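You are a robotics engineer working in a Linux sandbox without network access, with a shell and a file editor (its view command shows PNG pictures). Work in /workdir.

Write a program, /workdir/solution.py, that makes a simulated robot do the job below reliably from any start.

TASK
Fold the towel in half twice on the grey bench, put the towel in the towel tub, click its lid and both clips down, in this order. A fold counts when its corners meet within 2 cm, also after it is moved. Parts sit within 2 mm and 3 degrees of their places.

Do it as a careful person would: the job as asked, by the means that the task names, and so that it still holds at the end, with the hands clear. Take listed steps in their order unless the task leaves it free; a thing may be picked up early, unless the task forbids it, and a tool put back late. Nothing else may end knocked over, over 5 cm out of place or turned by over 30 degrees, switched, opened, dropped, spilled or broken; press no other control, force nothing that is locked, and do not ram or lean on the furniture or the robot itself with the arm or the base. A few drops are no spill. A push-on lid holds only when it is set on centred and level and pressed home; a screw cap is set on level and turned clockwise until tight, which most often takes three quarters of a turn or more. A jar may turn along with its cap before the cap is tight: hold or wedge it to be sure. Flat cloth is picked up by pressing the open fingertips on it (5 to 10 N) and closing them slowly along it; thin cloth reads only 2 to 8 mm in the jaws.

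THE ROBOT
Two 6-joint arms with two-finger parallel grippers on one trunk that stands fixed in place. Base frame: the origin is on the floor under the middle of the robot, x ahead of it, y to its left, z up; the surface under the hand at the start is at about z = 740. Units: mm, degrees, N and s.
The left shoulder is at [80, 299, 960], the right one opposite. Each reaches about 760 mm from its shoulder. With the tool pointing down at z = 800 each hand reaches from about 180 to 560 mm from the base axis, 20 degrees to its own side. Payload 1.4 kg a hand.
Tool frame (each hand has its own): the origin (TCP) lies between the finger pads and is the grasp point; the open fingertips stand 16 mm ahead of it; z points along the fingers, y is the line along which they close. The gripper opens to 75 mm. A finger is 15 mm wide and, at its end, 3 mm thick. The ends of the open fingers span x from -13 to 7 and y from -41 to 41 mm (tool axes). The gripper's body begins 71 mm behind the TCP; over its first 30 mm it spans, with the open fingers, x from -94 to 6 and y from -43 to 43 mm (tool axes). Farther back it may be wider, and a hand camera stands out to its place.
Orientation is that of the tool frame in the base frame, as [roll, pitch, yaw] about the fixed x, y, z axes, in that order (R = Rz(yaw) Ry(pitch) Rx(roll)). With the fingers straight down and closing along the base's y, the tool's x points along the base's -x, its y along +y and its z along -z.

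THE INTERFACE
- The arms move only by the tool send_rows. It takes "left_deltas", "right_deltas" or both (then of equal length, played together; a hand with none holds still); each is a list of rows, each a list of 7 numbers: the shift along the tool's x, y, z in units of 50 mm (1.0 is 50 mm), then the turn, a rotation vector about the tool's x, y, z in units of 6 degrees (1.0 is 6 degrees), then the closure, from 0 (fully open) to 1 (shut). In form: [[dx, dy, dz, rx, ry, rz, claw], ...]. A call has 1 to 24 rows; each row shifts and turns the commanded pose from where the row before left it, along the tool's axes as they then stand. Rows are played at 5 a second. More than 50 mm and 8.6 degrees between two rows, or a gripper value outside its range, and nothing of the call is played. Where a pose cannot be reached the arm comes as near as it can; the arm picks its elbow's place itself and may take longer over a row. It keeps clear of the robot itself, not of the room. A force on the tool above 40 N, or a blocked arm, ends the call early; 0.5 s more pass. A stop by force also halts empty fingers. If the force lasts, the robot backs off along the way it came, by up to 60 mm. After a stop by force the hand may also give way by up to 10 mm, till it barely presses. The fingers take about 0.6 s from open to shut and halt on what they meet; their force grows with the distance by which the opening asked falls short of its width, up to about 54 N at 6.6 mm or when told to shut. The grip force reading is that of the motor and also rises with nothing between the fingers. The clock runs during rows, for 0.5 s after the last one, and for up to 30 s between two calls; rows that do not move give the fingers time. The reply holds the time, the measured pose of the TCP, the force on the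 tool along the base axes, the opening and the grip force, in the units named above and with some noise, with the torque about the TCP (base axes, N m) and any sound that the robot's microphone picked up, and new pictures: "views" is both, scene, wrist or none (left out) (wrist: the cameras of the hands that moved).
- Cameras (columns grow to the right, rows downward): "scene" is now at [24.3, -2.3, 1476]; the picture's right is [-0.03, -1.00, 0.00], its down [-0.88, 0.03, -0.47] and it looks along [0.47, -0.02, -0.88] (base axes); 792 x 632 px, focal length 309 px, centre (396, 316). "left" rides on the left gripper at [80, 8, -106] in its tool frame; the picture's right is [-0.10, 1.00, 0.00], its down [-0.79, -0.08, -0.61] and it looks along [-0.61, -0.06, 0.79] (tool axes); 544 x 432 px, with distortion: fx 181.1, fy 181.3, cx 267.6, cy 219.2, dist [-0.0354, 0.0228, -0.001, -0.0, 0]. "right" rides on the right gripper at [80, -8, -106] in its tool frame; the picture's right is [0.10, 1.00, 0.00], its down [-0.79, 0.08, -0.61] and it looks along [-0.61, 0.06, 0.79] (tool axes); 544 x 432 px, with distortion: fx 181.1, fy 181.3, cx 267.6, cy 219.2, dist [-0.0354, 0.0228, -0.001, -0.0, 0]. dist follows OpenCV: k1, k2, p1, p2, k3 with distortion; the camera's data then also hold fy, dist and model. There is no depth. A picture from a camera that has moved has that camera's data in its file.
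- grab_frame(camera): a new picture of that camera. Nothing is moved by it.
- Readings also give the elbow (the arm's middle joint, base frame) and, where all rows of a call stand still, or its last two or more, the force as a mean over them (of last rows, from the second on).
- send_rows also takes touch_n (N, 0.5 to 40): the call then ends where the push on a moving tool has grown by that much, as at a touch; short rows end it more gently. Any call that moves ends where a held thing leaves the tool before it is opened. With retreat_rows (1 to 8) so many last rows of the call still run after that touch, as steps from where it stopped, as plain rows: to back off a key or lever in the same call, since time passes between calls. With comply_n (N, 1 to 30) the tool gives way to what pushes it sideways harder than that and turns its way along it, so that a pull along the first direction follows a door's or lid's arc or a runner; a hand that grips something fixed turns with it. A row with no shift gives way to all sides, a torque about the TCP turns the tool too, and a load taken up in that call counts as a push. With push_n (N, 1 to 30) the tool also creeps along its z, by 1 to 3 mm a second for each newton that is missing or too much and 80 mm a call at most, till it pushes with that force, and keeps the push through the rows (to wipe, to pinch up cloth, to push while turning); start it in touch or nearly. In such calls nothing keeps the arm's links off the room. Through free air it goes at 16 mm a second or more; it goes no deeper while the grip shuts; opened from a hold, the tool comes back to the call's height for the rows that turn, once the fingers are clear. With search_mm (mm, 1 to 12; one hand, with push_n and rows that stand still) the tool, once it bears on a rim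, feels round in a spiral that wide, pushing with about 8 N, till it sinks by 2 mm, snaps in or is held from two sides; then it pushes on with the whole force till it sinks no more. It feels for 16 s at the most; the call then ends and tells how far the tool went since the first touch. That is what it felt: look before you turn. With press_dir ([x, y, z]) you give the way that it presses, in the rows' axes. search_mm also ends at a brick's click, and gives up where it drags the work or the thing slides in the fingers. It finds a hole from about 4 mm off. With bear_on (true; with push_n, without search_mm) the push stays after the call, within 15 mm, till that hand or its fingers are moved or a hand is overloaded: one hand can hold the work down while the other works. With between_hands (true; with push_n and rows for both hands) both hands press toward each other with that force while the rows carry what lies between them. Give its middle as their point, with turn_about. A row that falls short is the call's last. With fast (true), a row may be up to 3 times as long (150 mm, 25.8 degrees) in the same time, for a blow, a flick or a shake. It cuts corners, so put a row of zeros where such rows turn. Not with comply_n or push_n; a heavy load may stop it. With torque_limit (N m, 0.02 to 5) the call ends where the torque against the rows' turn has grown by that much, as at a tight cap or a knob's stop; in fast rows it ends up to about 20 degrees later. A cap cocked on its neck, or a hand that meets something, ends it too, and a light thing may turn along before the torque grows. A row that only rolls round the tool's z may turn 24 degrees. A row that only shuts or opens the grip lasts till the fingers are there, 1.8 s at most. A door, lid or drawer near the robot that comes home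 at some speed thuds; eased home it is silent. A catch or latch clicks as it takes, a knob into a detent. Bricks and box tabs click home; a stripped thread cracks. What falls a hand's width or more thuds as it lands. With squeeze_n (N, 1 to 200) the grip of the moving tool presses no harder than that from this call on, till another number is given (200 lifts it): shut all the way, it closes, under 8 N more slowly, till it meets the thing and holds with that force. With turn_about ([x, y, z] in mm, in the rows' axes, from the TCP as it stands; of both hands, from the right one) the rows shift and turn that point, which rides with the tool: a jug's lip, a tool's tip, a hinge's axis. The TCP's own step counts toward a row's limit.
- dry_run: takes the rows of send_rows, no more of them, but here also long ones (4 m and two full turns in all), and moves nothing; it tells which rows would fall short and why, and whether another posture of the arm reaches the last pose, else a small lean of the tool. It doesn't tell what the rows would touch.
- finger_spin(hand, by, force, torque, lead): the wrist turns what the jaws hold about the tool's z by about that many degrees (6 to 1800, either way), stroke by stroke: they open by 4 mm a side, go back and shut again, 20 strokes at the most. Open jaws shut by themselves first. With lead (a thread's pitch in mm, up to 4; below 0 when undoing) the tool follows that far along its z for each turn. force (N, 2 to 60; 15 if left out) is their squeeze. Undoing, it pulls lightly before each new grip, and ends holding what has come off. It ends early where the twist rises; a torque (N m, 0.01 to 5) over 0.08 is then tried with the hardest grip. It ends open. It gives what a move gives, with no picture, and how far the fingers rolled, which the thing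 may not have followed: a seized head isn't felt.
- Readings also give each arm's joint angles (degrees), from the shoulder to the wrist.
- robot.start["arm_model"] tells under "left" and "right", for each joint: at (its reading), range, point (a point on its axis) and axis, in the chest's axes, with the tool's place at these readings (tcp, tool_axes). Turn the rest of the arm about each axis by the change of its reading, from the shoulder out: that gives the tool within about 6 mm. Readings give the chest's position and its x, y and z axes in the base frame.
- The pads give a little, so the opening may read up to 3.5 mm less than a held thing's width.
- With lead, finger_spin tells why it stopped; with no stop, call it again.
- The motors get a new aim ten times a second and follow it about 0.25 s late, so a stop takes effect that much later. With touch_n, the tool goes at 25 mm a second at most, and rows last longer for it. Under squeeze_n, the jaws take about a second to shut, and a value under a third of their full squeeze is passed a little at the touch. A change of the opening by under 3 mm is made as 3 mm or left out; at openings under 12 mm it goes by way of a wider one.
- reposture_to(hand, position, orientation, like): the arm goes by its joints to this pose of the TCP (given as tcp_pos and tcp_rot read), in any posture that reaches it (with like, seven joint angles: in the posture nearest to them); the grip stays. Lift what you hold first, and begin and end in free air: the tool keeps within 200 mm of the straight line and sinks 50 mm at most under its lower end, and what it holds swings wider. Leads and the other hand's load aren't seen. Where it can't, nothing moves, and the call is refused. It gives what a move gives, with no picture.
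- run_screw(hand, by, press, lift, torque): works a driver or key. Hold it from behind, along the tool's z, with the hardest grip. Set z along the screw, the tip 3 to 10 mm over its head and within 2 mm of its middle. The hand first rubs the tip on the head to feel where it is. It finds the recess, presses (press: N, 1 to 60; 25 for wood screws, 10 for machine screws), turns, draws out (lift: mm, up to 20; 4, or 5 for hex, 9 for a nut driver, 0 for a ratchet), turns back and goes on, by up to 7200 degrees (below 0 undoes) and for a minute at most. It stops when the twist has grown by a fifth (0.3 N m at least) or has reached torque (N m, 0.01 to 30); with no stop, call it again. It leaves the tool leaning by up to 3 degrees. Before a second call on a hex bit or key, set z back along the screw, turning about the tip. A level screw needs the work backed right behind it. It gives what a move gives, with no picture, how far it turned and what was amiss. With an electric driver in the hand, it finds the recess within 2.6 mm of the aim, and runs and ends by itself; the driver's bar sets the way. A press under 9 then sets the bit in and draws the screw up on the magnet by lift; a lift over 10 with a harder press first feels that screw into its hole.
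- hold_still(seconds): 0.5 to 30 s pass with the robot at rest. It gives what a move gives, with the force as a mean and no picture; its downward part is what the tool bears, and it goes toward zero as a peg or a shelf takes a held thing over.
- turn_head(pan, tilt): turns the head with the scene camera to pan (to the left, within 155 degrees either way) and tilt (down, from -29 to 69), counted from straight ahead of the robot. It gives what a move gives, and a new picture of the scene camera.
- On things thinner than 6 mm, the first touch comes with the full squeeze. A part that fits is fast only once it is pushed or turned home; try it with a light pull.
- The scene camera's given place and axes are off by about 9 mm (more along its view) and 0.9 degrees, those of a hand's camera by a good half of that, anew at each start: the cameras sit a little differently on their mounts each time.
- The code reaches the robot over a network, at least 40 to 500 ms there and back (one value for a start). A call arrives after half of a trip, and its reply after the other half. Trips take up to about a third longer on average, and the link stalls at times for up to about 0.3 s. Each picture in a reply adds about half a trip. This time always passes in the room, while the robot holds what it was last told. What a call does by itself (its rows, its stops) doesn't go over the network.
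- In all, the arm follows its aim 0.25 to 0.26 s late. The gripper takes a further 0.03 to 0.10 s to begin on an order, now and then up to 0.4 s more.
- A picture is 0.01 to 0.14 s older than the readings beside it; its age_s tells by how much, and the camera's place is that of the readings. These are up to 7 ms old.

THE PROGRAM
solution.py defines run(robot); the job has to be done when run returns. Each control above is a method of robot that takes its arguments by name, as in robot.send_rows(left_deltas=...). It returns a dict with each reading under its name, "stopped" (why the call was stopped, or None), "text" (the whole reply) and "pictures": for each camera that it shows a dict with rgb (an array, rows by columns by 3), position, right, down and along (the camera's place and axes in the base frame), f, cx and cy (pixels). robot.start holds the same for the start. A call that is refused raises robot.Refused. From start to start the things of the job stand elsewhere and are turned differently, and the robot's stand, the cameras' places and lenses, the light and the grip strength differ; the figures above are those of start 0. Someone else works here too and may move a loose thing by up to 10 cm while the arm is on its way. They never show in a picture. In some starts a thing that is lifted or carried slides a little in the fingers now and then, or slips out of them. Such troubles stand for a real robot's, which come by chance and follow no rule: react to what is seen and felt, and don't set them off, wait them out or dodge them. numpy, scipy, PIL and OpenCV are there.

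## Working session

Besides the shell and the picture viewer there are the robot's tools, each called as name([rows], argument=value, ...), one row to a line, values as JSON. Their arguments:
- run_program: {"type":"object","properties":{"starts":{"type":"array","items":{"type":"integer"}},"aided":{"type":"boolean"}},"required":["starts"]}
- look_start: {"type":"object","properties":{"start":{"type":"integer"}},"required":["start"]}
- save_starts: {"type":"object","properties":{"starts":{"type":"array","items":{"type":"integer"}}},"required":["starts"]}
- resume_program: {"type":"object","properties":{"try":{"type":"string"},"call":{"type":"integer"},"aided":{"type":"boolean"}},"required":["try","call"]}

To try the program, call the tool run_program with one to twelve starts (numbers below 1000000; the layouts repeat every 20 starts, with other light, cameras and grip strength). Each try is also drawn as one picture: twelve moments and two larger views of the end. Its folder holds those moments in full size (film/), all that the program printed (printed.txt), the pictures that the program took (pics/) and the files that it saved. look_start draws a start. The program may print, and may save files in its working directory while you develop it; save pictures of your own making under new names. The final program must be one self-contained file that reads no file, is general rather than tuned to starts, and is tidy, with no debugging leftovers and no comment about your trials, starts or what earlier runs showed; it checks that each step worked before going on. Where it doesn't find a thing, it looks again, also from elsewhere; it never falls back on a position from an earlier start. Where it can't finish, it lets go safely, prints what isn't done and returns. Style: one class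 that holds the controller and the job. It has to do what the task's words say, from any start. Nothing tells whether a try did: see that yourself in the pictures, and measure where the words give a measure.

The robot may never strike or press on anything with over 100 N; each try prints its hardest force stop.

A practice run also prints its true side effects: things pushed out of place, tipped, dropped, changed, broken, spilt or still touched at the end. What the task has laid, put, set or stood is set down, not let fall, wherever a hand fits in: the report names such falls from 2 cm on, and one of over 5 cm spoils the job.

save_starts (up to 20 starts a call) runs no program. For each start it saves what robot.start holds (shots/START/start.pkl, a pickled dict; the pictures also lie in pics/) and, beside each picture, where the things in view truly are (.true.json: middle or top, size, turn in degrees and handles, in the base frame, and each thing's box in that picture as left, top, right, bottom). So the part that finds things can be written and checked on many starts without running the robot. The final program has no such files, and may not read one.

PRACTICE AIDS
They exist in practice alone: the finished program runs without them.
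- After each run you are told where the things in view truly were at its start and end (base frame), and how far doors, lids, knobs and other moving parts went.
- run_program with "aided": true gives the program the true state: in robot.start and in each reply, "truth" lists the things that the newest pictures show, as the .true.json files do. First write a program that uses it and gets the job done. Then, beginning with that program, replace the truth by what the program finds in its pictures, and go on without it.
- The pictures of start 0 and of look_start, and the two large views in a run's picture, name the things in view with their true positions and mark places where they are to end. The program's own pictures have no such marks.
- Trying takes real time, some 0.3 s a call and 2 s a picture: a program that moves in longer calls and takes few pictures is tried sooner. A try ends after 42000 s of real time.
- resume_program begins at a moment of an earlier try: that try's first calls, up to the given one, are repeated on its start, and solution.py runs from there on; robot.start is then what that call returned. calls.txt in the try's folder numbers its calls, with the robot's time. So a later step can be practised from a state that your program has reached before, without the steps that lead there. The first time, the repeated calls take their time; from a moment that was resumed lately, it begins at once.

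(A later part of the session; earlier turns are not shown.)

View /workdir/pics/all0.png

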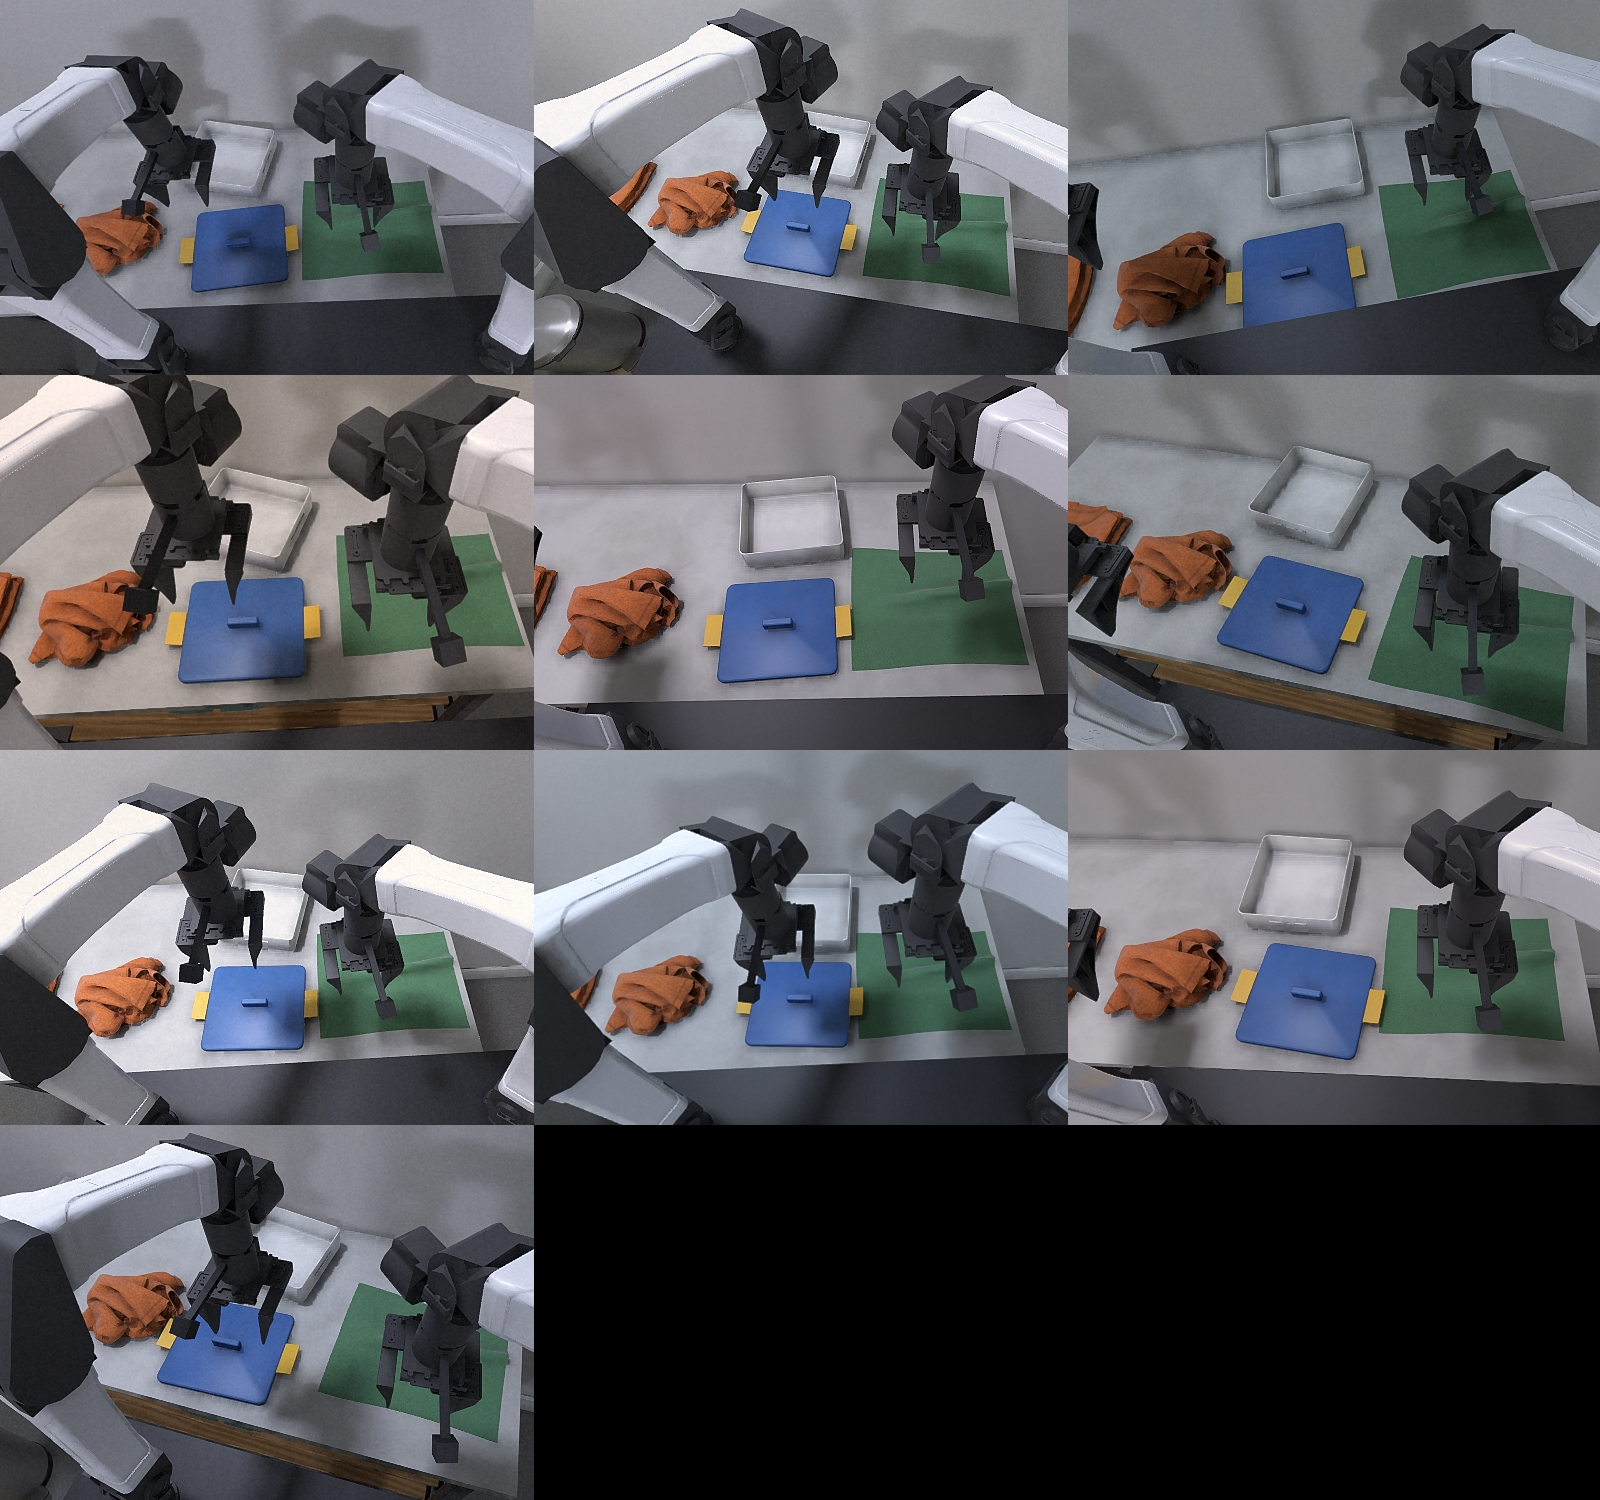

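```bash
cd /workdir; python3 -c "
from PIL import Image
a=Image.open('shots/8/pics/000_scene.png').crop((200,160,560,430)).resize((1440,1080),Image.BICUBIC)
a.save('pics/z.png')
"
python3 -c "
import pickle
for s in [0,1,5]:
    d=pickle.load(open(f'shots/{s}/start.pkl','rb'))
    for h in ['left','right']:
        print(s,h,d['arm_model'][h], d[h+'_tcp_pos'], d[h+'_tcp_rot'])
"
```

```text
0 left {'at': [3.81, 12.58, 0.0, 93.81, 73.62, 90.27, 3.88], 'range': [[-148.0, 173.0], [-88.0, 118.0], [0.0, 0.0], [2.0, 175.0], [-88.0, 88.0], [2.0, 178.0], [-118.0, 118.0]], 'point': [[60.0, 300.0, -40.9], [80.0, 298.6, 0.0], [80.0, 298.6, 0.0], [137.3, 294.8, 257.7], [388.7, 278.1, 246.1], [428.1, 275.5, 172.1], [388.7, 278.2, 136.8]], 'axis': [[0.0, 0.0, -1.0], [0.0665, 0.9978, 0.0], [0.0, 0.0, 0.0], [0.0665, 0.9978, 0.0], [0.0665, 0.9978, 0.0], [0.9978, -0.0665, -0.0001], [-0.0002, -0.0047, 1.0]], 'slides': [False, False, False, False, False, False, False], 'tcp': [344.8, 278.8, 5.8], 'tool_axes': [[-1.0, -0.0012, -0.0002], [-0.0012, 1.0, 0.0047], [0.0002, 0.0047, -1.0]]} [344.8, 278.8, 965.9] [179.7, 0.0, -179.9]
0 right {'at': [45.26, 19.82, 0.0, 77.68, 82.53, 90.19, 45.24], 'range': [[-148.0, 173.0], [-88.0, 118.0], [0.0, 0.0], [2.0, 175.0], [-88.0, 88.0], [2.0, 178.0], [-118.0, 118.0]], 'point': [[60.0, -300.0, -40.9], [74.1, -285.8, 0.0], [74.1, -285.8, 0.0], [137.1, -222.2, 248.4], [313.5, -44.1, 275.9], [341.3, -16.1, 201.8], [313.6, -44.2, 166.6]], 'axis': [[0.0, 0.0, 1.0], [-0.7104, 0.7038, 0.0], [0.0, 0.0, 0.0], [-0.7104, 0.7038, 0.0], [-0.7104, 0.7038, 0.0], [-0.7038, -0.7104, 0.0005], [0.002, -0.0027, -1.0]], 'slides': [False, False, False, False, False, False, False], 'tcp': [269.8, -44.6, 35.5], 'tool_axes': [[-1.0, -0.0004, -0.002], [-0.0004, 1.0, -0.0027], [0.002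, -0.0027, -1.0]]} [269.9, -44.6, 995.6] [-179.8, 0.1, -180.0]
1 left {'at': [23.82, 3.76, 0.0, 92.89, 83.26, 90.15, 23.91], 'range': [[-148.0, 173.0], [-88.0, 118.0], [0.0, 0.0], [2.0, 175.0], [-88.0, 88.0], [2.0, 178.0], [-118.0, 118.0]], 'point': [[60.0, 300.0, -40.9], [78.3, 291.9, 0.0], [78.3, 291.9, 0.0], [94.1, 284.9, 263.4], [323.1, 183.8, 294.7], [359.3, 167.8, 220.8], [323.3, 183.9, 185.4]], 'axis': [[0.0, 0.0, -1.0], [0.4039, 0.9148, 0.0], [0.0, 0.0, 0.0], [0.4039, 0.9148, 0.0], [0.4039, 0.9148, 0.0], [0.9148, -0.4039, 0.0017], [-0.0026, -0.0018, 1.0]], 'slides': [False, False, False, False, False, False, False], 'tcp': [279.6, 184.0, 54.3], 'tool_axes': [[-1.0, -0.0015, -0.0026], [-0.0015, 1.0, 0.0018], [0.0026, 0.0018, -1.0]]} [279.6, 183.9, 1014.4] [179.9, 0.1, -179.9]
1 right {'at': [46.68, 22.19, 0.0, 81.2, 76.6, 89.92, 46.61], 'range': [[-148.0, 173.0], [-88.0, 118.0], [0.0, 0.0], [2.0, 175.0], [-88.0, 88.0], [2.0, 178.0], [-118.0, 118.0]], 'point': [[60.0, -300.0, -40.9], [73.7, -285.4, 0.0], [73.7, -285.4, 0.0], [142.1, -212.9, 244.4], [315.2, -29.4, 246.1], [342.3, -0.7, 172.1], [315.2, -29.4, 136.8]], 'axis': [[0.0, 0.0, 1.0], [-0.7275, 0.6861, 0.0], [0.0, 0.0, 0.0], [-0.7275, 0.6861, 0.0], [-0.7275, 0.6861, 0.0], [-0.6861, -0.7275, -0.0001], [-0.001, 0.001, -1.0]], 'slides': [False, False, False, False, False, False, False], 'tcp': [271.0, -29.3, 5.8], 'tool_axes': [[-1.0, -0.0012, 0.001], [-0.0012, 1.0, 0.001], [-0.001, 0.001, -1.0]]} [271.1, -29.3, 966.0] [179.9, -0.1, -179.9]
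5 left {'at': [-50.39, 2.71, 0.0, 105.0, 71.84, 90.51, -50.29], 'range': [[-148.0, 173.0], [-88.0, 118.0], [0.0, 0.0], [2.0, 175.0], [-88.0, 88.0], [2.0, 178.0], [-118.0, 118.0]], 'point': [[60.0, 300.0, -40.9], [72.8, 315.4, 0.0], [72.8, 315.4, 0.0], [80.7, 325.0, 263.7], [241.2, 518.9, 246.3], [266.7, 549.8, 172.7], [241.5, 519.7, 137.1]], 'axis': [[0.0, 0.0, -1.0], [-0.7704, 0.6376, 0.0], [0.0, 0.0, 0.0], [-0.7704, 0.6376, 0.0], [-0.7704, 0.6376, 0.0], [0.6376, 0.7704, 0.0078], [0.0018, -0.0117, 0.9999]], 'slides': [False, False, False, False, False, False, False], 'tcp': [197.2, 521.2, 6.1], 'tool_axes': [[-1.0, -0.0017, 0.0018], [-0.0017, 0.9999, 0.0117], [-0.0018, 0.0117, -0.9999]]} [197.3, 521.1, 966.0] [179.3, -0.1, -179.9]
5 right {'at': [49.08, 27.06, 0.0, 74.2, 78.69, 89.9, 48.97], 'range': [[-148.0, 173.0], [-88.0, 118.0], [0.0, 0.0], [2.0, 175.0], [-88.0, 88.0], [2.0, 178.0], [-118.0, 118.0]], 'point': [[60.0, -300.0, -40.9], [73.1, -284.9, 0.0], [73.1, -284.9, 0.0], [151.7, -194.1, 235.1], [316.8, -3.7, 246.1], [342.7, 26.2, 172.2], [316.8, -3.6, 136.8]], 'axis': [[0.0, 0.0, 1.0], [-0.7556, 0.655, 0.0], [0.0, 0.0, 0.0], [-0.7556, 0.655, 0.0], [-0.7556, 0.655, 0.0], [-0.655, -0.7556, -0.001], [-0.0007, 0.0019, -1.0]], 'slides': [False, False, False, False, False, False, False], 'tcp': [272.7, -3.4, 5.9], 'tool_axes': [[-1.0, -0.002, 0.0007], [-0.002, 1.0, 0.0019], [-0.0007, 0.0019, -1.0]]} [272.8, -3.4, 965.9] [179.9, 0.0, -179.9]
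```

View /workdir/pics/z.png

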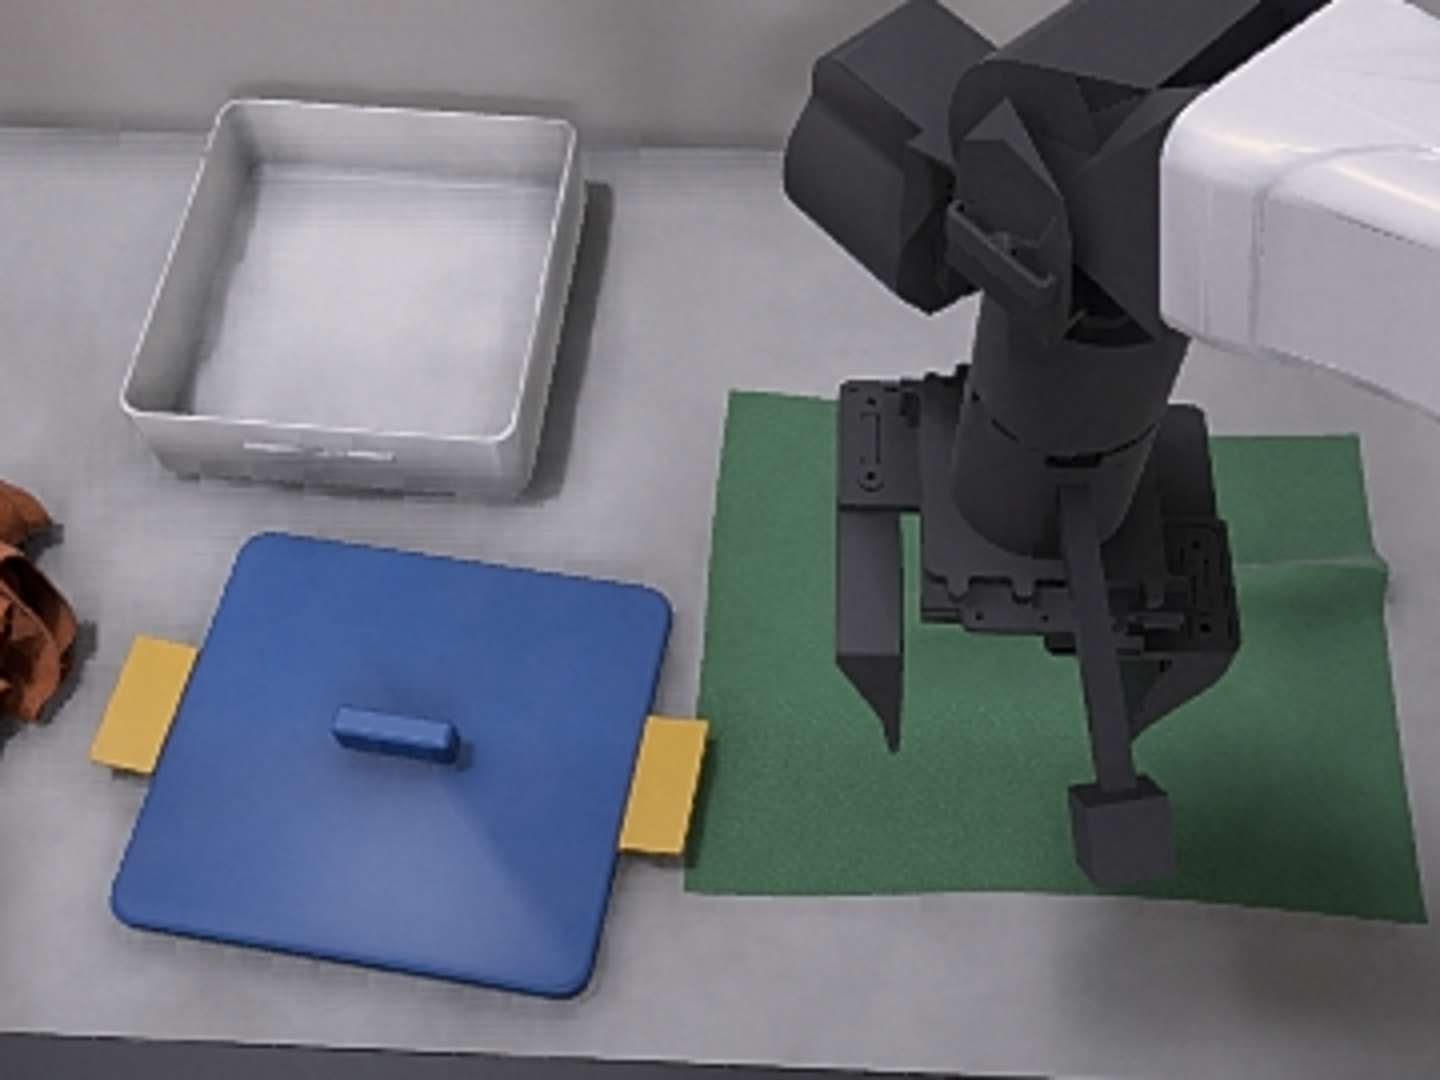

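```bash
mkdir -p /workdir/dev; cd /workdir/dev; cat > kin.py <<'E'
import numpy as np, pickle
from scipy.spatial.transform import Rotation as Rot
from scipy.optimize import least_squares
d=pickle.load(open('/workdir/shots/0/start.pkl','rb'))
J=[0,1,3,4,5,6]
def rod(a,t):
    K=np.array([[0,-a[2],a[1]],[a[2],0,-a[0]],[-a[1],a[0],0]])
    return np.eye(3)+np.sin(t)*K+(1-np.cos(t))*K@K
class Arm:
    def __init__(s,h,d=d):
        m=d['arm_model'][h]
        s.at=np.array(m['at'])[J]; s.rng=np.array(m['range'])[J]
        s.pt=np.array(m['point'])[J]+[0,0,960]; s.ax=np.array(m['axis'])[J]; s.ax/=np.linalg.norm(s.ax,axis=1)[:,None]
        s.tcp=np.array(m['tcp'])+[0,0,960]; s.R=np.array(m['tool_axes']).T
    def fk(s,q,full=False):
        R=np.eye(3);t=np.zeros(3);P=[];A=[]
        for i in range(6):
            P.append(R@s.pt[i]+t);A.append(R@s.ax[i])
            r=rod(s.ax[i],np.radians(q[i]-s.at[i]))
            t=t+R@(s.pt[i]-r@s.pt[i]);R=R@r
        if full: return R@s.tcp+t,R@s.R,np.array(P),np.array(A)
        return R@s.tcp+t,R@s.R
    def jac(s,q):
        p,R,P,A=s.fk(q,True)
        return np.vstack([np.cross(A,p-P).T,A.T])
    def ik(s,p,R,q=None):
        q=s.at.copy() if q is None else np.array(q,float)
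        for it in range(60):
            p0,R0,P,A=s.fk(q,True)
            e=np.r_[p-p0,200*Rot.from_matrix(R@R0.T).as_rotvec()]
            if np.linalg.norm(e)<.05: break
            Jm=np.vstack([np.cross(A,p0-P).T,200*A.T])
            dq=np.degrees(np.linalg.solve(Jm.T@Jm+25*np.eye(6),Jm.T@e))
            dq*=min(1,20/np.abs(dq).max())
            q=np.clip(q+dq,s.rng[:,0],s.rng[:,1])
        return q,np.linalg.norm(e)
DOWN=np.diag([-1.,1,-1])
def ori(yaw=0,tilt=0,az=0):
    a=np.radians(az)
    return rod(np.array([np.sin(a),-np.cos(a),0]),np.radians(tilt))@rod([0,0,1],np.radians(yaw))@DOWN
if __name__=='__main__':
    np.set_printoptions(precision=1,suppress=True)
    L=Arm('left')
    print(ori(0,30,0)[:,2])
    for z in [756,820,900]:
      for yaw in [0,90]:
        for tilt in [-20,0,10,20,30,40,50,60,70]:
            ok=[r for r in range(100,820,10) if L.ik(np.array([60+r,300,z]),ori(yaw,tilt,0))[1]<.5]
            print(z,yaw,tilt,(min(ok),max(ok)) if ok else None, L.ik(np.array([60+max(ok),300,z]),ori(yaw,tilt,0))[0] if ok else '')
E
python3 kin.py
```

```text
[ 0.5  0.  -0.9]
756 0 -20 (100, 400) [-0.  76.8 39.3 83.9 90.  -0. ]
756 0 0 (100, 490) [-0.  82.3 21.3 76.4 90.  -0. ]
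756 0 10 (100, 530) [-0.  79.3 26.5 64.2 90.  -0. ]
756 0 20 (140, 570) [-0.  77.4 31.1 51.5 90.  -0. ]
756 0 30 (190, 610) [-0.  77.3 33.7 39.  90.  -0. ]
756 0 40 (230, 650) [-0.  79.8 32.7 27.5 90.  -0. ]
756 0 50 (260, 690) [-0.  87.  23.6 19.4 90.  -0. ]
756 0 60 (320, 720) [-0.  92.8 18.4  8.8 90.  -0. ]
756 0 70 (420, 740) [-0.  95.9 20.  -6.  90.  -0. ]
756 90 -20 (100, 440) [-5.1 75.6 38.2 86.1 91.7 85.2]
756 90 0 (100, 530) [-4.7 79.7 26.5 73.8 90.  85.3]
756 90 10 (130, 570) [-4.6 78.4 29.9 61.7 89.2 85.4]
756 90 20 (180, 610) [-4.5 78.9 31.5 49.7 88.4 85.7]
756 90 30 (220, 650) [-4.4 82.  29.1 38.9 87.8 86.2]
756 90 40 (250, 680) [-4.4 82.  34.7 23.4 87.2 86.6]
756 90 50 (290, 710) [-4.3 86.9 31.6 11.7 86.7 87.2]
756 90 60 (100, 730) [-4.3 91.1 30.9 -1.9 86.3 87.8]
756 90 70 (100, 740) [ -4.3  95.5  30.8 -16.2  86.   88.5]
820 0 -20 (100, 380) [-0.  63.3 51.4 85.3 90.  -0. ]
820 0 0 (100, 480) [-0.  73.2 25.  81.7 90.  -0. ]
820 0 10 (100, 520) [-0.  71.2 28.2 70.6 90.  -0. ]
820 0 20 (100, 560) [-0.  69.3 32.8 57.9 90.  -0. ]
820 0 30 (100, 610) [-0.  77.4 18.9 53.7 90.  -0. ]
820 0 40 (190, 650) [-0.  77.  23.9 39.1 90.  -0. ]
820 0 50 (250, 690) [-0.  84.7 13.7 31.6 90.  -0. ]
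820 0 60 (290, 720) [-0.  82.9 24.2 12.9 90.  -0. ]
820 0 70 (340, 740) [-0.  82.8 32.4 -5.2 90.  -0. ]
820 90 -20 (100, 420) [-5.3 62.6 49.3 88.  91.8 85. ]
820 90 0 (100, 520) [-4.8 71.3 28.9 79.8 90.  85.2]
820 90 10 (100, 560) [-4.7 69.9 32.5 67.6 89.2 85.3]
820 90 20 (100, 610) [-4.5 80.5 13.7 65.8 88.5 85.7]
820 90 30 (180, 650) [-4.4 81.  16.7 52.4 87.8 86.2]
820 90 40 (240, 680) [-4.4 75.8 32.7 31.6 87.2 86.6]
820 90 50 (290, 710) [-4.3 78.2 34.5 17.3 86.7 87.2]
820 90 60 (100, 740) [-4.2 86.9 24.6  8.5 86.3 87.9]
820 90 70 (100, 750) [ -4.2  87.2  32.8 -10.   86.   88.5]
900 0 -20 (100, 330) [-0.  44.2 68.3 87.5 90.  -0. ]
900 0 0 (100, 450) [-0.  58.6 35.5 86.  90.  -0. ]
900 0 10 (100, 500) [-0.  66.  19.9 84.  90.  -0. ]
900 0 20 (100, 540) [-0.  62.2 28.4 69.4 90.  -0. ]
900 0 30 (100, 590) [-0.  70.8 13.7 65.4 90.  -0. ]
900 0 40 (100, 630) [-0.  65.8 27.9 46.3 90.  -0. ]
900 0 50 (140, 670) [-0.  67.1 30.9 32.  90.  -0. ]
900 0 60 (180, 710) [-0. 73. 26. 21. 90. -0.]
900 0 70 (290, 740) [-0.  76.7 26.4  6.9 90.  -0. ]
900 90 -20 (100, 350) [-6.2 38.8 74.1 87.  92.1 84.2]
900 90 0 (100, 490) [-5.1 57.5 37.5 85.  90.  84.9]
900 90 10 (100, 540) [-4.9 62.3 29.1 78.6 89.1 85.2]
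900 90 20 (100, 590) [-4.7 71.3 13.7 74.9 88.4 85.6]
900 90 30 (100, 630) [-4.6 67.4 25.6 57.  87.7 86. ]
900 90 40 (100, 670) [-4.5 69.3 27.5 43.3 87.1 86.6]
900 90 50 (100, 710) [-4.3 79.5 13.7 36.9 86.7 87.2]
900 90 60 (100, 730) [-4.3 72.7 35.3 12.1 86.3 87.8]
900 90 70 (100, 760) [-4.2 86.9 15.   8.1 86.1 88.6]
```

```bash
cd /workdir/dev; cat > base0.py <<'E'
import numpy as np, pickle, time, cv2
from scipy.spatial.transform import Rotation as Rot
np.set_printoptions(precision=1,suppress=True,linewidth=200)
DOWN=np.diag([-1.,1,-1])
def rod(a,t):
    a=np.asarray(a,float)
    return Rot.from_rotvec(a/np.linalg.norm(a)*np.radians(t)).as_matrix()
def ori(yaw=0,tilt=0,az=0):
    a=np.radians(az)
    return rod([np.sin(a),-np.cos(a),0],tilt)@rod([0,0,1],yaw)@DOWN
H=('left','right')
class B:
    def __init__(s,robot):
        s.r=robot; s.last=robot.start; s.log=[]
        s.cmd={h:s.pose(h) for h in H}
        s.claw={h:(0. if s.last[h+'_opening']>70 else 1.) for h in H}
        s.keep(robot.start,'start')
    def pose(s,h):
        return np.array(s.last[h+'_tcp_pos']),Rot.from_euler('xyz',s.last[h+'_tcp_rot'],degrees=True).as_matrix()
    def keep(s,r,tag):
        s.last=r
        s.log.append((tag,{h:(s.cmd[h][0].copy(),s.cmd[h][1].copy()) for h in H},r))
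    def save(s):
        pickle.dump(s.log,open('log.pkl','wb'))
    def truth(s,name,top=False):
        for _,_,r in s.log[::-1]:
            t=r.get('truth')
            if not t: continue
            if isinstance(t,dict): t=t.get('things',t)
            for x in t:
                if x['name']==name and ('top' in x)==top: return x
    def show(s,h,tag):
        p,R=s.pose(h); c,C=s.cmd[h]; r=s.last
        print(f"{r['t']:.1f} {tag} {h[0]} p",p,'err',p-c,np.degrees(Rot.from_matrix(R@C.T).as_rotvec()),'F',r[h+'_wrist_force'],'T',r[h+'_wrist_torque'],'op',r[h+'_opening'],r[h+'_grip_force'],'stop',r['stopped'],r.get('sound',''))
    def go(s,tag='',step=30,turn=7,hold=0,**k):
        paths={h:k.pop(h) for h in H if h in k}
        paths={h:(v if isinstance(v,list) else [v]) for h,v in paths.items()}
        n=max(len(v) for v in paths.values())
        rows={h:[] for h in paths}; poses={h:[] for h in paths}
        cur={h:(*s.cmd[h],s.claw[h]) for h in paths}
        for i in range(n):
            tg={}
            m=1
            for h,v in paths.items():
                w=list(v[min(i,len(v)-1)])+[None]*3
                tg[h]=[cur[h][j] if w[j] is None else np.array(w[j],float) for j in range(3)]
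                m=max(m,int(np.ceil(np.linalg.norm(tg[h][0]-cur[h][0])/step-1e-6)),int(np.ceil(np.degrees(Rot.from_matrix(cur[h][1].T@tg[h][1]).magnitude())/turn-1e-6)))
            for h in paths:
                p,R,c=cur[h]; dp=(tg[h][0]-p)/m; rv=Rot.from_matrix(R.T@tg[h][1]).as_rotvec()/m
                for j in range(m):
                    cc=float(c+(tg[h][2]-c)*(j+1)/m)
                    rows[h].append([*map(float,R.T@dp/50),*map(float,np.degrees(rv)/6),min(1,max(0,cc))])
                    p=p+dp; R=R@Rot.from_rotvec(rv).as_matrix(); poses[h].append((p,R,cc))
                cur[h]=(p,R,float(tg[h][2]))
        for h in paths:
            for j in range(hold):
                rows[h].append([0]*6+[cur[h][2]]); poses[h].append(cur[h])
        N=len(rows[h]); views=k.pop('views',None)
        for a in range(0,N,24):
            kk=dict(k)
            if views and a+24>=N: kk['views']=views
            r=s.r.send_rows(**{h+'_deltas':rows[h][a:a+24] for h in paths},**kk)
            for h in paths:
                q=poses[h][min(a+24,N)-1]; s.cmd[h]=q[:2]; s.claw[h]=q[2]
            s.keep(r,tag)
            for h in paths: s.show(h,tag)
            if r['stopped']:
                print(r['text'])
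                for h in paths: s.cmd[h]=s.pose(h)
                break
        return r
    def grab(s,cam,tag=''):
        r=s.r.grab_frame(camera=cam)
        s.log.append((tag,dict(s.cmd),r)); return r
E
cat > e1.py <<'E'
def run(robot):
    b=B(robot)
    try:
        print(type(robot.start.get('truth')), robot.start.keys())
        t0=time.time()
        r=b.go('park',left=([150,560,1000],ori(70)),right=([150,-560,1000],ori(-70)),views='both')
        print(r['text']); print(r.keys())
        for i in range(3): r=b.go('still',left=(None,),right=(None,),hold=2)
        print(r['text'])
        r=b.grab('scene'); print(r['text'],r.keys())
        r=robot.turn_head(pan=15,tilt=52); b.keep(r,'head'); print(r['text'])
        for i in range(3): b.go('small',left=(b.cmd['left'][0]+[3,0,0],))
        for i in range(3): b.go('small',left=(b.cmd['left'][0]+[-3,0,0],))
        for i in range(3): b.go('small',left=(b.cmd['left'][0]+[0,0,3],))
        b.go('lid',left=([340,230,860],ori(0)),views='both')
        b.go('lid2',left=([340,230,810],ori(0,30,0)),views='both')
        b.go('tub',left=([560,284,860],ori(0,30,0)),views='both')
        b.go('tub2',left=([600,284,840],ori(0,40,0)),views='both')
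        b.go('tub3',left=([600,284,840],ori(90,40,0)),views='both')
        b.go('clip',left=([330,400,860],ori(-90,0,0)),views='both')
        b.go('park',left=[([300,400,960],ori(0)),([150,560,1000],ori(70))],right=([400,-100,900],ori(0)),views='both')
        print(robot.dry_run(right_deltas=[[-1,0,0,0,0,0,0]]*8))
        b.go('low',right=([400,-100,790],ori(0)),views='both')
        for i in range(9):
            b.go('down',right=(b.cmd['right'][0]-[0,0,5],),hold=2)
        b.grab('scene');b.grab('right')
        b.go('up',right=([400,-100,800],ori(0)))
        b.go('touch',right=([400,-100,740],ori(0)),step=4,touch_n=4)
        b.go('still',right=(None,),hold=2)
        r=b.go('push',right=(None,),hold=10,push_n=7); print(r['text'])
        r=b.go('push',right=[(None,None,c) for c in np.linspace(.1,1,10)],hold=2,push_n=7,views='both'); print(r['text'])
        b.go('still',right=(None,),hold=2)
        b.go('up',right=([400,-100,850],ori(0)),views='both')
        print(b.truth('towel'))
        print(time.time()-t0)
    finally:
        b.save()
E
cat base0.py e1.py > ../solution.py
```

```text
(no output)
```

run_program(starts=[0], aided=true)

```text
start 0: the program ran to its end; ended at 70 s after 44 calls; force stops 0; side effects: none; picture: runs/003_start0/film.png
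truly, at the start (base frame, mm): towel middle [389.0, -105.0, 742.0], its own corners [[247.0, -282.0, 743.0], [527.0, -281.0, 741.0], [538.0, 70.0, 741.0], [243.0, 71.0, 741.0]], 95% lying open; grey bench top [469.0, 350.0, 740.0], turned -90.0 degrees; towel tub top [608.0, 284.0, 744.0], turned -103.0 degrees; towel tub middle [608.0, 284.0, 769.0], turned -103.0 degrees; blue tub lid middle [340.0, 230.0, 758.0], turned 95.0 degrees; right tub clip middle [328.0, 362.0, 754.0], turned to 99.8 degrees (shut 0.0, open 100.0); left tub clip middle [352.0, 98.0, 754.0], turned to 99.8 degrees (shut 0.0, open 100.0); crumpled t-shirt middle [372.0, 545.0, 770.0], its own corners (two of the hem, then the upper outer ends) [[295.0, 565.0, 742.0], [361.0, 516.0, 744.0], [360.0, 459.0, 741.0], [317.0, 634.0, 741.0]], the middle of its top edge [471.0, 520.0, 749.0], 18% lying open
truly, at the end (base frame, mm): towel middle [389.0, -105.0, 742.0], its own corners [[247.0, -282.0, 743.0], [527.0, -281.0, 741.0], [538.0, 70.0, 741.0], [243.0, 71.0, 741.0]], 95% lying open; grey bench top [469.0, 350.0, 740.0], turned -90.0 degrees; towel tub top [608.0, 284.0, 744.0], turned -103.0 degrees; towel tub middle [608.0, 284.0, 769.0], turned -103.0 degrees; blue tub lid middle [333.0, 291.0, 758.0], turned 97.0 degrees; left tub clip middle [349.0, 159.0, 754.0], turned to 99.7 degrees (shut 0.0, open 100.0); right tub clip middle [317.0, 422.0, 754.0], turned to 99.7 degrees (shut 0.0, open 100.0); crumpled t-shirt middle [372.0, 545.0, 770.0], its own corners (two of the hem, then the upper outer ends) [[295.0, 565.0, 742.0], [361.0, 516.0, 744.0], [360.0, 459.0, 741.0], [317.0, 634.0, 741.0]], the middle of its top edge [471.0, 520.0, 749.0], 18% lying open
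truly, parts that move: right tub clip turns from 0 (shut) to 100 (open) degrees: 99.8 at the start, 99.7 to 99.8 on the way, 99.7 at the end; left tub clip turns from 0 (shut) to 100 (open) degrees: 99.8 at the start, 99.7 to 99.8 on the way, 99.7 at the end
, 0.0] op 75.0 0.2 stop None 
t: 62.8
left_tcp_pos: [551.7, 309.4, 841.8]
left_tcp_rot: [-143.1, -10.4, -60.5]
left_wrist_force: [0.9, -0.9, -0.8]
left_mean force: [0.79, -0.04, -0.64]
left_wrist_torque: [-0.01, -0.02, 0.02]
left_opening: 75.0
left_grip_force: 0.1
left_joint angles: [-2.9, 27.4, 0.0, 119.0, -3.8, 98.1, 117.4]
left_elbow: [201.0, 307.0, 1194.1]
right_tcp_pos: [164.2, -535.5, 800.0]
right_tcp_rot: [179.8, 0.1, 113.9]
right_wrist_force: [0.2, 0.2, 0.7]
right_mean force: [-0.13, 0.1, 2.54]
right_wrist_torque: [-0.02, 0.03, 0.0]
right_opening: 75.0
right_grip_force: 0.2
right_joint angles: [-66.2, 20.4, 0.0, 124.8, 34.7, 89.8, -0.1]
right_elbow: [105.1, -403.1, 1207.0]
right joints allow a turn about the tool's z of: [120.0, -110.0]
chest position: [-0.0, 0.1, 960.0]
chest axes: [[1.0, 0.0, 0.0], [0.0, 1.0, 0.0], [0.0, 0.0, 1.0]]
head pan, tilt: [14.9, 52.0]
66.2 push r p [ 164.6 -535.3  788.1] err [-235.4 -435.3   48.1] [  0.   -0.4 -66.2] F [-0.1, 0.4, 0.7] T [0.01, 0.01, -0.04] op 0.0 41.5 stop None 
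t: 66.2
left_tcp_pos: [551.7, 309.4, 841.8]
left_tcp_rot: [-143.1, -10.4, -60.5]
left_wrist_force: [0.8, -0.1, -0.7]
left_mean force: [0.92, -0.16, -0.49]
left_wrist_torque: [0.01, 0.03, -0.04]
left_opening: 75.0
left_grip_force: 0.0
left_joint angles: [-2.9, 27.4, 0.0, 119.0, -3.8, 98.1, 117.4]
left_elbow: [201.0, 307.0, 1194.1]
right_tcp_pos: [164.6, -535.3, 788.1]
right_tcp_rot: [179.8, 0.3, 113.8]
right_wrist_force: [-0.1, 0.4, 0.7]
right_mean force: [-0.14, 0.16, 0.87]
right_wrist_torque: [0.01, 0.01, -0.04]
right_opening: 0.0
right_grip_force: 41.5
right_joint angles: [-66.1, 22.1, 0.0, 125.9, 31.7, 89.8, 0.1]
right_elbow: [107.9, -408.9, 1205.0]
right joints allow a turn about the tool's z of: [120.0, -120.0]
chest position: [-0.0, 0.1, 960.0]
chest axes: [[1.0, 0.0, 0.0], [0.0, 1.0, 0.0], [0.0, 0.0, 1.0]]
head pan, tilt: [14.9, 52.0]
67.8 still r p [ 164.6 -535.3  788.2] err [-235.4 -435.3   48.2] [  0.   -0.4 -66.2] F [0.0, 0.6, 1.2] T [0.01, -0.01, -0.02] op 0.0 41.6 stop None 
69.4 up r p [ 164.4 -532.8  893.5] err [-235.6 -432.8   43.5] [  0.3   0.1 -66.2] F [0.0, -0.1, -1.2] T [-0.09, -0.04, 0.0] op 0.0 42.4 stop None 
{'name': 'towel', 'centre': [389.0, -105.0, 742.0], 'corners': [[538.0, 70.0, 741.0], [243.0, 71.0, 741.0], [247.0, -282.0, 743.0], [527.0, -281.0, 741.0]], 'top_z': 764.0, 'own_corners': [[247.0, -282.0, 743.0], [527.0, -281.0, 741.0], [538.0, 70.0, 741.0], [243.0, 71.0, 741.0]], 'lies_open': 0.95}
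274.9448812007904
```

```bash
cd /workdir; ls runs/003_start0 runs/003_start0/pics; grep -E "^[0-9]|^<|^dict|^\{|top|short|reach" runs/003_start0/printed.txt | cut -c1-700 | head -60; head -5 runs/003_start0/calls.txt
```

```text
runs/003_start0:
calls.txt
film
film.png
log.pkl
pics
printed.txt
solution.py

runs/003_start0/pics:
000_left.json
000_left.png
000_right.json
000_right.png
000_scene.json
000_scene.png
001_left.json
001_left.png
001_right.json
001_right.png
001_scene.json
001_scene.png
005_scene.json
005_scene.png
006_scene.json
006_scene.png
017_left.json
017_left.png
017_scene.json
017_scene.png
018_left.json
018_left.png
018_scene.json
018_scene.png
019_left.json
019_left.png
019_scene.json
019_scene.png
020_left.json
020_left.png
020_scene.json
020_scene.png
021_left.json
021_left.png
021_scene.json
021_scene.png
023_left.json
023_left.png
023_scene.json
023_scene.png
025_left.json
025_left.png
025_right.json
025_right.png
025_scene.json
025_scene.png
027_right.json
027_right.png
027_scene.json
027_scene.png
039_scene.json
039_scene.png
040_right.json
040_right.png
046_right.json
046_right.png
046_scene.json
046_scene.png
048_right.json
048_right.png
048_scene.json
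048_scene.png
<class 'list'> dict_keys(['stopped', 'text', 't', 'left_tcp_pos', 'left_tcp_rot', 'left_wrist_force', 'left_wrist_torque', 'left_opening', 'left_grip_force', 'left_joint angles', 'left_elbow', 'right_tcp_pos', 'right_tcp_rot', 'right_wrist_force', 'right_wrist_torque', 'right_opening', 'right_grip_force', 'right_joint angles', 'right_elbow', 'chest position', 'chest axes', 'head pan, tilt', 'truth', 'pictures', 'arm_model'])
4.3 park l p [ 150.8  559.2 1000.3] err [ 0.8 -0.8  0.3] [ 0.2 -0.1 -0.2] F [-2.6, -4.3, -1.3] T [-0.01, 0.01, -0.07] op 75.0 0.1 stop None 
4.3 park r p [ 149.5 -559.1  998.6] err [-0.5  0.9 -1.4] [-0.  -0.2  0.1] F [-0.5, 4.2, -2.4] T [-0.01, -0.03, 0.0] op 75.0 0.0 stop None 
dict_keys(['stopped', 'text', 't', 'left_tcp_pos', 'left_tcp_rot', 'left_wrist_force', 'left_wrist_torque', 'left_opening', 'left_grip_force', 'left_joint angles', 'left_elbow', 'right_tcp_pos', 'right_tcp_rot', 'right_wrist_force', 'right_wrist_torque', 'right_opening', 'right_grip_force', 'right_joint angles', 'right_elbow', "left joints allow a turn about the tool's z of", "right joints allow a turn about the tool's z of", 'chest position', 'chest axes', 'head pan, tilt', 'truth', 'pictures'])
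6.1 still l p [ 150.4  559.4 1000.2] err [ 0.4 -0.6  0.2] [ 0.2 -0.1 -0.2] F [-1.1, -1.1, -0.9] T [0.0, 0.01, -0.02] op 75.0 0.1 stop None 
6.1 still r p [ 149.  -559.6  998.5] err [-1.   0.4 -1.5] [-0.1 -0.3  0. ] F [-0.3, 1.9, -1.5] T [0.01, -0.02, -0.04] op 75.0 0.1 stop None 
7.4 still l p [ 150.4  559.5 1000.2] err [ 0.4 -0.5  0.2] [ 0.2 -0.1 -0.2] F [-0.6, -1.1, -0.7] T [-0.01, 0.01, -0.03] op 75.0 0.0 stop None 
7.4 still r p [ 149.  -559.6  998.5] err [-1.   0.4 -1.5] [-0.1 -0.3  0. ] F [-1.3, 1.1, -0.9] T [-0.04, 0.01, -0.01] op 75.0 0.1 stop None 
8.8 still l p [ 150.4  559.5 1000.2] err [ 0.4 -0.5  0.2] [ 0.2 -0.1 -0.2] F [0.0, -1.4, -1.1] T [-0.01, -0.03, 0.0] op 75.0 0.1 stop None 
8.8 still r p [ 148.9 -559.7  998.5] err [-1.1  0.3 -1.5] [-0.2 -0.3  0. ] F [-0.5, 1.5, -1.0] T [-0.03, 0.0, -0.01] op 75.0 0.0 stop None 
taken dict_keys(['stopped', 'text', 'taken', 'truth', 'pictures'])
11.7 small l p [ 152.4  559.4 1000.1] err [-0.6 -0.6  0.1] [ 0.3 -0.1  0. ] F [-0.3, -1.3, -0.2] T [0.02, 0.0, -0.04] op 75.0 0.0 stop None 
12.7 small l p [155.8 559.7 999.7] err [-0.2 -0.3 -0.3] [ 0.1 -0.   0. ] F [-1.7, -2.6, -1.4] T [0.01, -0.01, 0.01] op 75.0 0.1 stop None 
13.7 small l p [158.4 560.8 999.7] err [-0.6  0.8 -0.3] [ 0.2 -0.1  0. ] F [-0.9, -2.1, 0.0] T [0.03, 0.01, -0.03] op 75.0 0.1 stop None 
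14.7 small l p [156.9 561.5 999.9] err [ 0.9  1.5 -0.1] [ 0.2 -0.1  0.1] F [2.0, 2.2, 1.1] T [-0.03, -0.02, 0.03] op 75.0 0.1 stop None 
15.7 small l p [153.1 559.9 997.8] err [ 0.1 -0.1 -2.2] [-0.3  0.1  0.1] F [0.4, 0.5, 0.0] T [-0.03, -0.04, 0.06] op 75.0 0.2 stop None 
16.6 small l p [150.7 560.4 998.4] err [ 0.7  0.4 -1.6] [-0.2  0.1  0.1] F [1.3, 2.4, 1.3] T [-0.01, 0.02, 0.0] op 75.0 0.0 stop None 
17.6 small l p [150.5 559.9 999.7] err [ 0.5 -0.1 -3.3] [-0.4  0.1  0.1] F [1.2, 0.2, -0.6] T [0.01, 0.0, 0.03] op 75.0 0.0 stop None 
18.5 small l p [ 150.5  560.2 1003.1] err [ 0.5  0.2 -2.9] [-0.3  0.1  0.1] F [0.3, 0.6, -1.1] T [0.03, 0.01, 0.0] op 75.0 0.1 stop None 
19.5 small l p [ 150.4  559.8 1007.6] err [ 0.4 -0.2 -1.4] [-0.2  0.1  0.1] F [0.1, -1.3, -1.0] T [0.01, -0.01, 0.03] op 75.0 0.0 stop None 
23.2 lid l p [339.3 230.4 860.2] err [-0.7  0.4  0.2] [-0.1 -0.   0.2] F [-3.5, 1.2, 0.0] T [0.02, 0.0, 0.02] op 75.0 0.2 stop None 
25.2 lid2 l p [340.2 230.9 810. ] err [ 0.2  0.9 -0. ] [ 0.2  0.4 -0.1] F [2.1, -0.8, -1.1] T [0.04, 0.08, -0.02] op 75.0 0.0 stop None 
27.8 tub l p [557.6 283.2 860.8] err [-2.4 -0.8  0.8] [ 0.3 -0.1  0.1] F [-7.8, -0.9, -0.3] T [0.02, -0.06, 0.01] op 75.0 0.0 stop None 
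29.2 tub2 l p [600.7 282.7 843.1] err [ 0.7 -1.3  3.1] [-0.  -0.2 -0.1] F [0.8, -1.1, 1.5] T [-0.03, 0.07, 0.03] op 75.0 0.1 stop None 
32.9 tub3 l p [598.8 282.7 836.6] err [-1.2 -1.3 -3.4] [ 0.2  0.2 -0.3] F [6.0, 0.2, -1.1] T [-0.02, 0.07, -0.08] op 75.0 0.1 stop None 
35.0 clip l p [552.7 307.  840.7] err [201.9 -84.1 -17.8] [  46.    -0.1 -127.1] F [4.3, 0.3, -1.8] T [-0.01, -0.01, -0.03] op 75.0 0.1 stop None 
35.9 clip l p [552.4 307.4 840.8] err [222.4 -92.6 -19.2] [  50.7   -0.  -140.2] F [0.5, -0.3, -0.4] T [-0.01, 0.01, -0.02] op 75.0 0.1 stop None 
37.1 park l p [552.1 309.1 841.2] err [ 342.1 -186.9 -142.8] [-16.9 -38.   77.8] F [2.0, 0.4, -1.3] T [0.0, -0.01, 0.03] op 75.0 0.1 stop None 
37.1 park r p [ 163.7 -535.7  994. ] err [-236.3 -435.7   94. ] [  0.4   0.2 -66. ] F [0.9, -4.2, 1.0] T [0.0, 0.02, -0.01] op 75.0 0.1 stop None 
38.1 park l p [551.6 309.1 841.5] err [ 401.6 -250.9 -158.5] [ -7.2 -38.8  51. ] F [2.2, 0.2, -0.4] T [-0.02, 0.02, 0.0] op 75.0 0.1 stop None 
38.1 park r p [ 163.5 -535.7  993.9] err [-236.5 -435.7   93.9] [  0.4   0.2 -66. ] F [0.1, -1.5, 0.2] T [-0.04, 0.01, 0.01] op 75.0 0.1 stop None 
{'stopped': None, 'text': 'right hand would fall short: row 3, 4, 5, 6, 7, 8 (row 3: joint 4 at its end (1 is at the shoulder); short by 40.0 mm and 0.0 degrees; no clear posture reaches the last pose from here)', 'right hand would fall short': 'row 3, 4, 5, 6, 7, 8 (row 3: joint 4 at its end (1 is at the shoulder); short by 40.0 mm and 0.0 degrees; no clear posture reaches the last pose from here)', 'truth': [{'name': 'towel', 'centre': [389.0, -105.0, 742.0], 'corners': [[538.0, 70.0, 741.0], [243.0, 71.0, 741.0], [247.0, -282.0, 743.0], [527.0, -281.0, 741.0]], 'top_z': 764.0, 'own_corners': [[247.0, -282.0, 743.0], [527.0, -281.0, 741.0],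 [538.0, 70.0, 741.0], [243.0, 71.0, 741.0]], 'lie
40.3 low r p [ 163.7 -535.   886.4] err [-236.3 -435.    96.4] [  0.1  -0.2 -66.1] F [0.3, -1.7, 1.7] T [0.08, 0.03, 0.01] op 75.0 0.1 stop None 
42.0 down r p [ 163.7 -535.   880.4] err [-236.3 -435.    95.4] [  0.1  -0.2 -66.1] F [-0.8, -1.0, 0.4] T [0.02, 0.03, 0.01] op 75.0 0.1 stop None 
43.3 down r p [ 163.6 -534.7  875.4] err [-236.4 -434.7   95.4] [  0.1  -0.2 -66.1] F [0.3, -0.4, 0.3] T [0.05, -0.01, 0.02] op 75.0 0.0 stop None 
44.7 down r p [ 164.  -534.7  868.8] err [-236.  -434.7   93.8] [  0.2  -0.1 -66.1] F [-0.5, -0.3, 0.5] T [0.01, 0.0, 0.01] op 75.0 0.1 stop None 
46.0 down r p [ 164.9 -535.3  864.4] err [-235.1 -435.3   94.4] [  0.1  -0.2 -66.1] F [0.7, -0.6, 1.1] T [0.01, 0.01, 0.02] op 75.0 0.1 stop None 
47.4 down r p [ 164.1 -535.   860. ] err [-235.9 -435.    95. ] [  0.1  -0.2 -66.2] F [0.7, -1.4, 0.5] T [0.01, 0.02, 0.01] op 75.0 0.1 stop None 
48.8 down r p [ 164.2 -535.1  855.6] err [-235.8 -435.1   95.6] [  0.1  -0.2 -66.2] F [-0.2, -0.5, 0.3] T [0.04, 0.03, 0.02] op 75.0 0.1 stop None 
50.1 down r p [ 164.1 -535.2  850. ] err [-235.9 -435.2   95. ] [  0.1  -0.2 -66.2] F [0.5, 0.9, 1.0] T [0.0, 0.04, -0.01] op 75.0 0.1 stop None 
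51.5 down r p [ 163.9 -534.6  845.4] err [-236.1 -434.6   95.4] [  0.2  -0.1 -66.1] F [-0.1, 0.6, -0.4] T [0.01, 0.02, 0.0] op 75.0 0.1 stop None 
52.8 down r p [ 164.  -535.1  839.8] err [-236.  -435.1   94.8] [  0.1  -0.2 -66.1] F [0.0, 0.5, -0.3] T [0.01, -0.01, 0.02] op 75.0 0.1 stop None 
54.7 up r p [ 162.6 -533.1  892.9] err [-237.4 -433.1   92.9] [  0.4   0.2 -66.2] F [-0.2, 2.8, -1.9] T [-0.06, -0.01, -0.03] op 75.0 0.1 stop None 
58.5 touch r p [ 164.6 -535.1  835.5] err [-235.4 -435.1   95.5] [  0.1  -0.2 -66.1] F [-0.6, 0.3, 1.3] T [0.03, -0.03, -0.02] op 75.0 0.0 stop None 
59.8 still r p [ 164.6 -535.1  835.6] err [-235.4 -435.1   95.6] [  0.1  -0.2 -66.1] F [0.2, 0.0, 0.9] T [0.03, -0.01, 0.01] op 75.0 0.1 stop None 
62.8 push r p [ 164.2 -535.5  800. ] err [-235.8 -435.5   60. ] [  0.1  -0.2 -66.1] F [0.2, 0.2, 0.7] T [-0.02, 0.03, 0.0] op 75.0 0.2 stop None 
66.2 push r p [ 164.6 -535.3  788.1] err [-235.4 -435.3   48.1] [  0.   -0.4 -66.2] F [-0.1, 0.4, 0.7] T [0.01, 0.01, -0.04] op 0.0 41.5 stop None 
67.8 still r p [ 164.6 -535.3  788.2] err [-235.4 -435.3   48.2] [  0.   -0.4 -66.2] F [0.0, 0.6, 1.2] T [0.01, -0.01, -0.02] op 0.0 41.6 stop None 
69.4 up r p [ 164.4 -532.8  893.5] err [-235.6 -432.8   43.5] [  0.3   0.1 -66.2] F [0.0, -0.1, -1.2] T [-0.09, -0.04, 0.0] op 0.0 42.4 stop None 
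{'name': 'towel', 'centre': [389.0, -105.0, 742.0], 'corners': [[538.0, 70.0, 741.0], [243.0, 71.0, 741.0], [247.0, -282.0, 743.0], [527.0, -281.0, 741.0]], 'top_z': 764.0, 'own_corners': [[247.0, -282.0, 743.0], [527.0, -281.0, 741.0], [538.0, 70.0, 741.0], [243.0, 71.0, 741.0]], 'lies_open': 0.95}
274.9448812007904
1 4.3 s send_rows
2 6.1 s send_rows
3 7.4 s send_rows
4 8.8 s send_rows
5 9.0 s grab_frame
```

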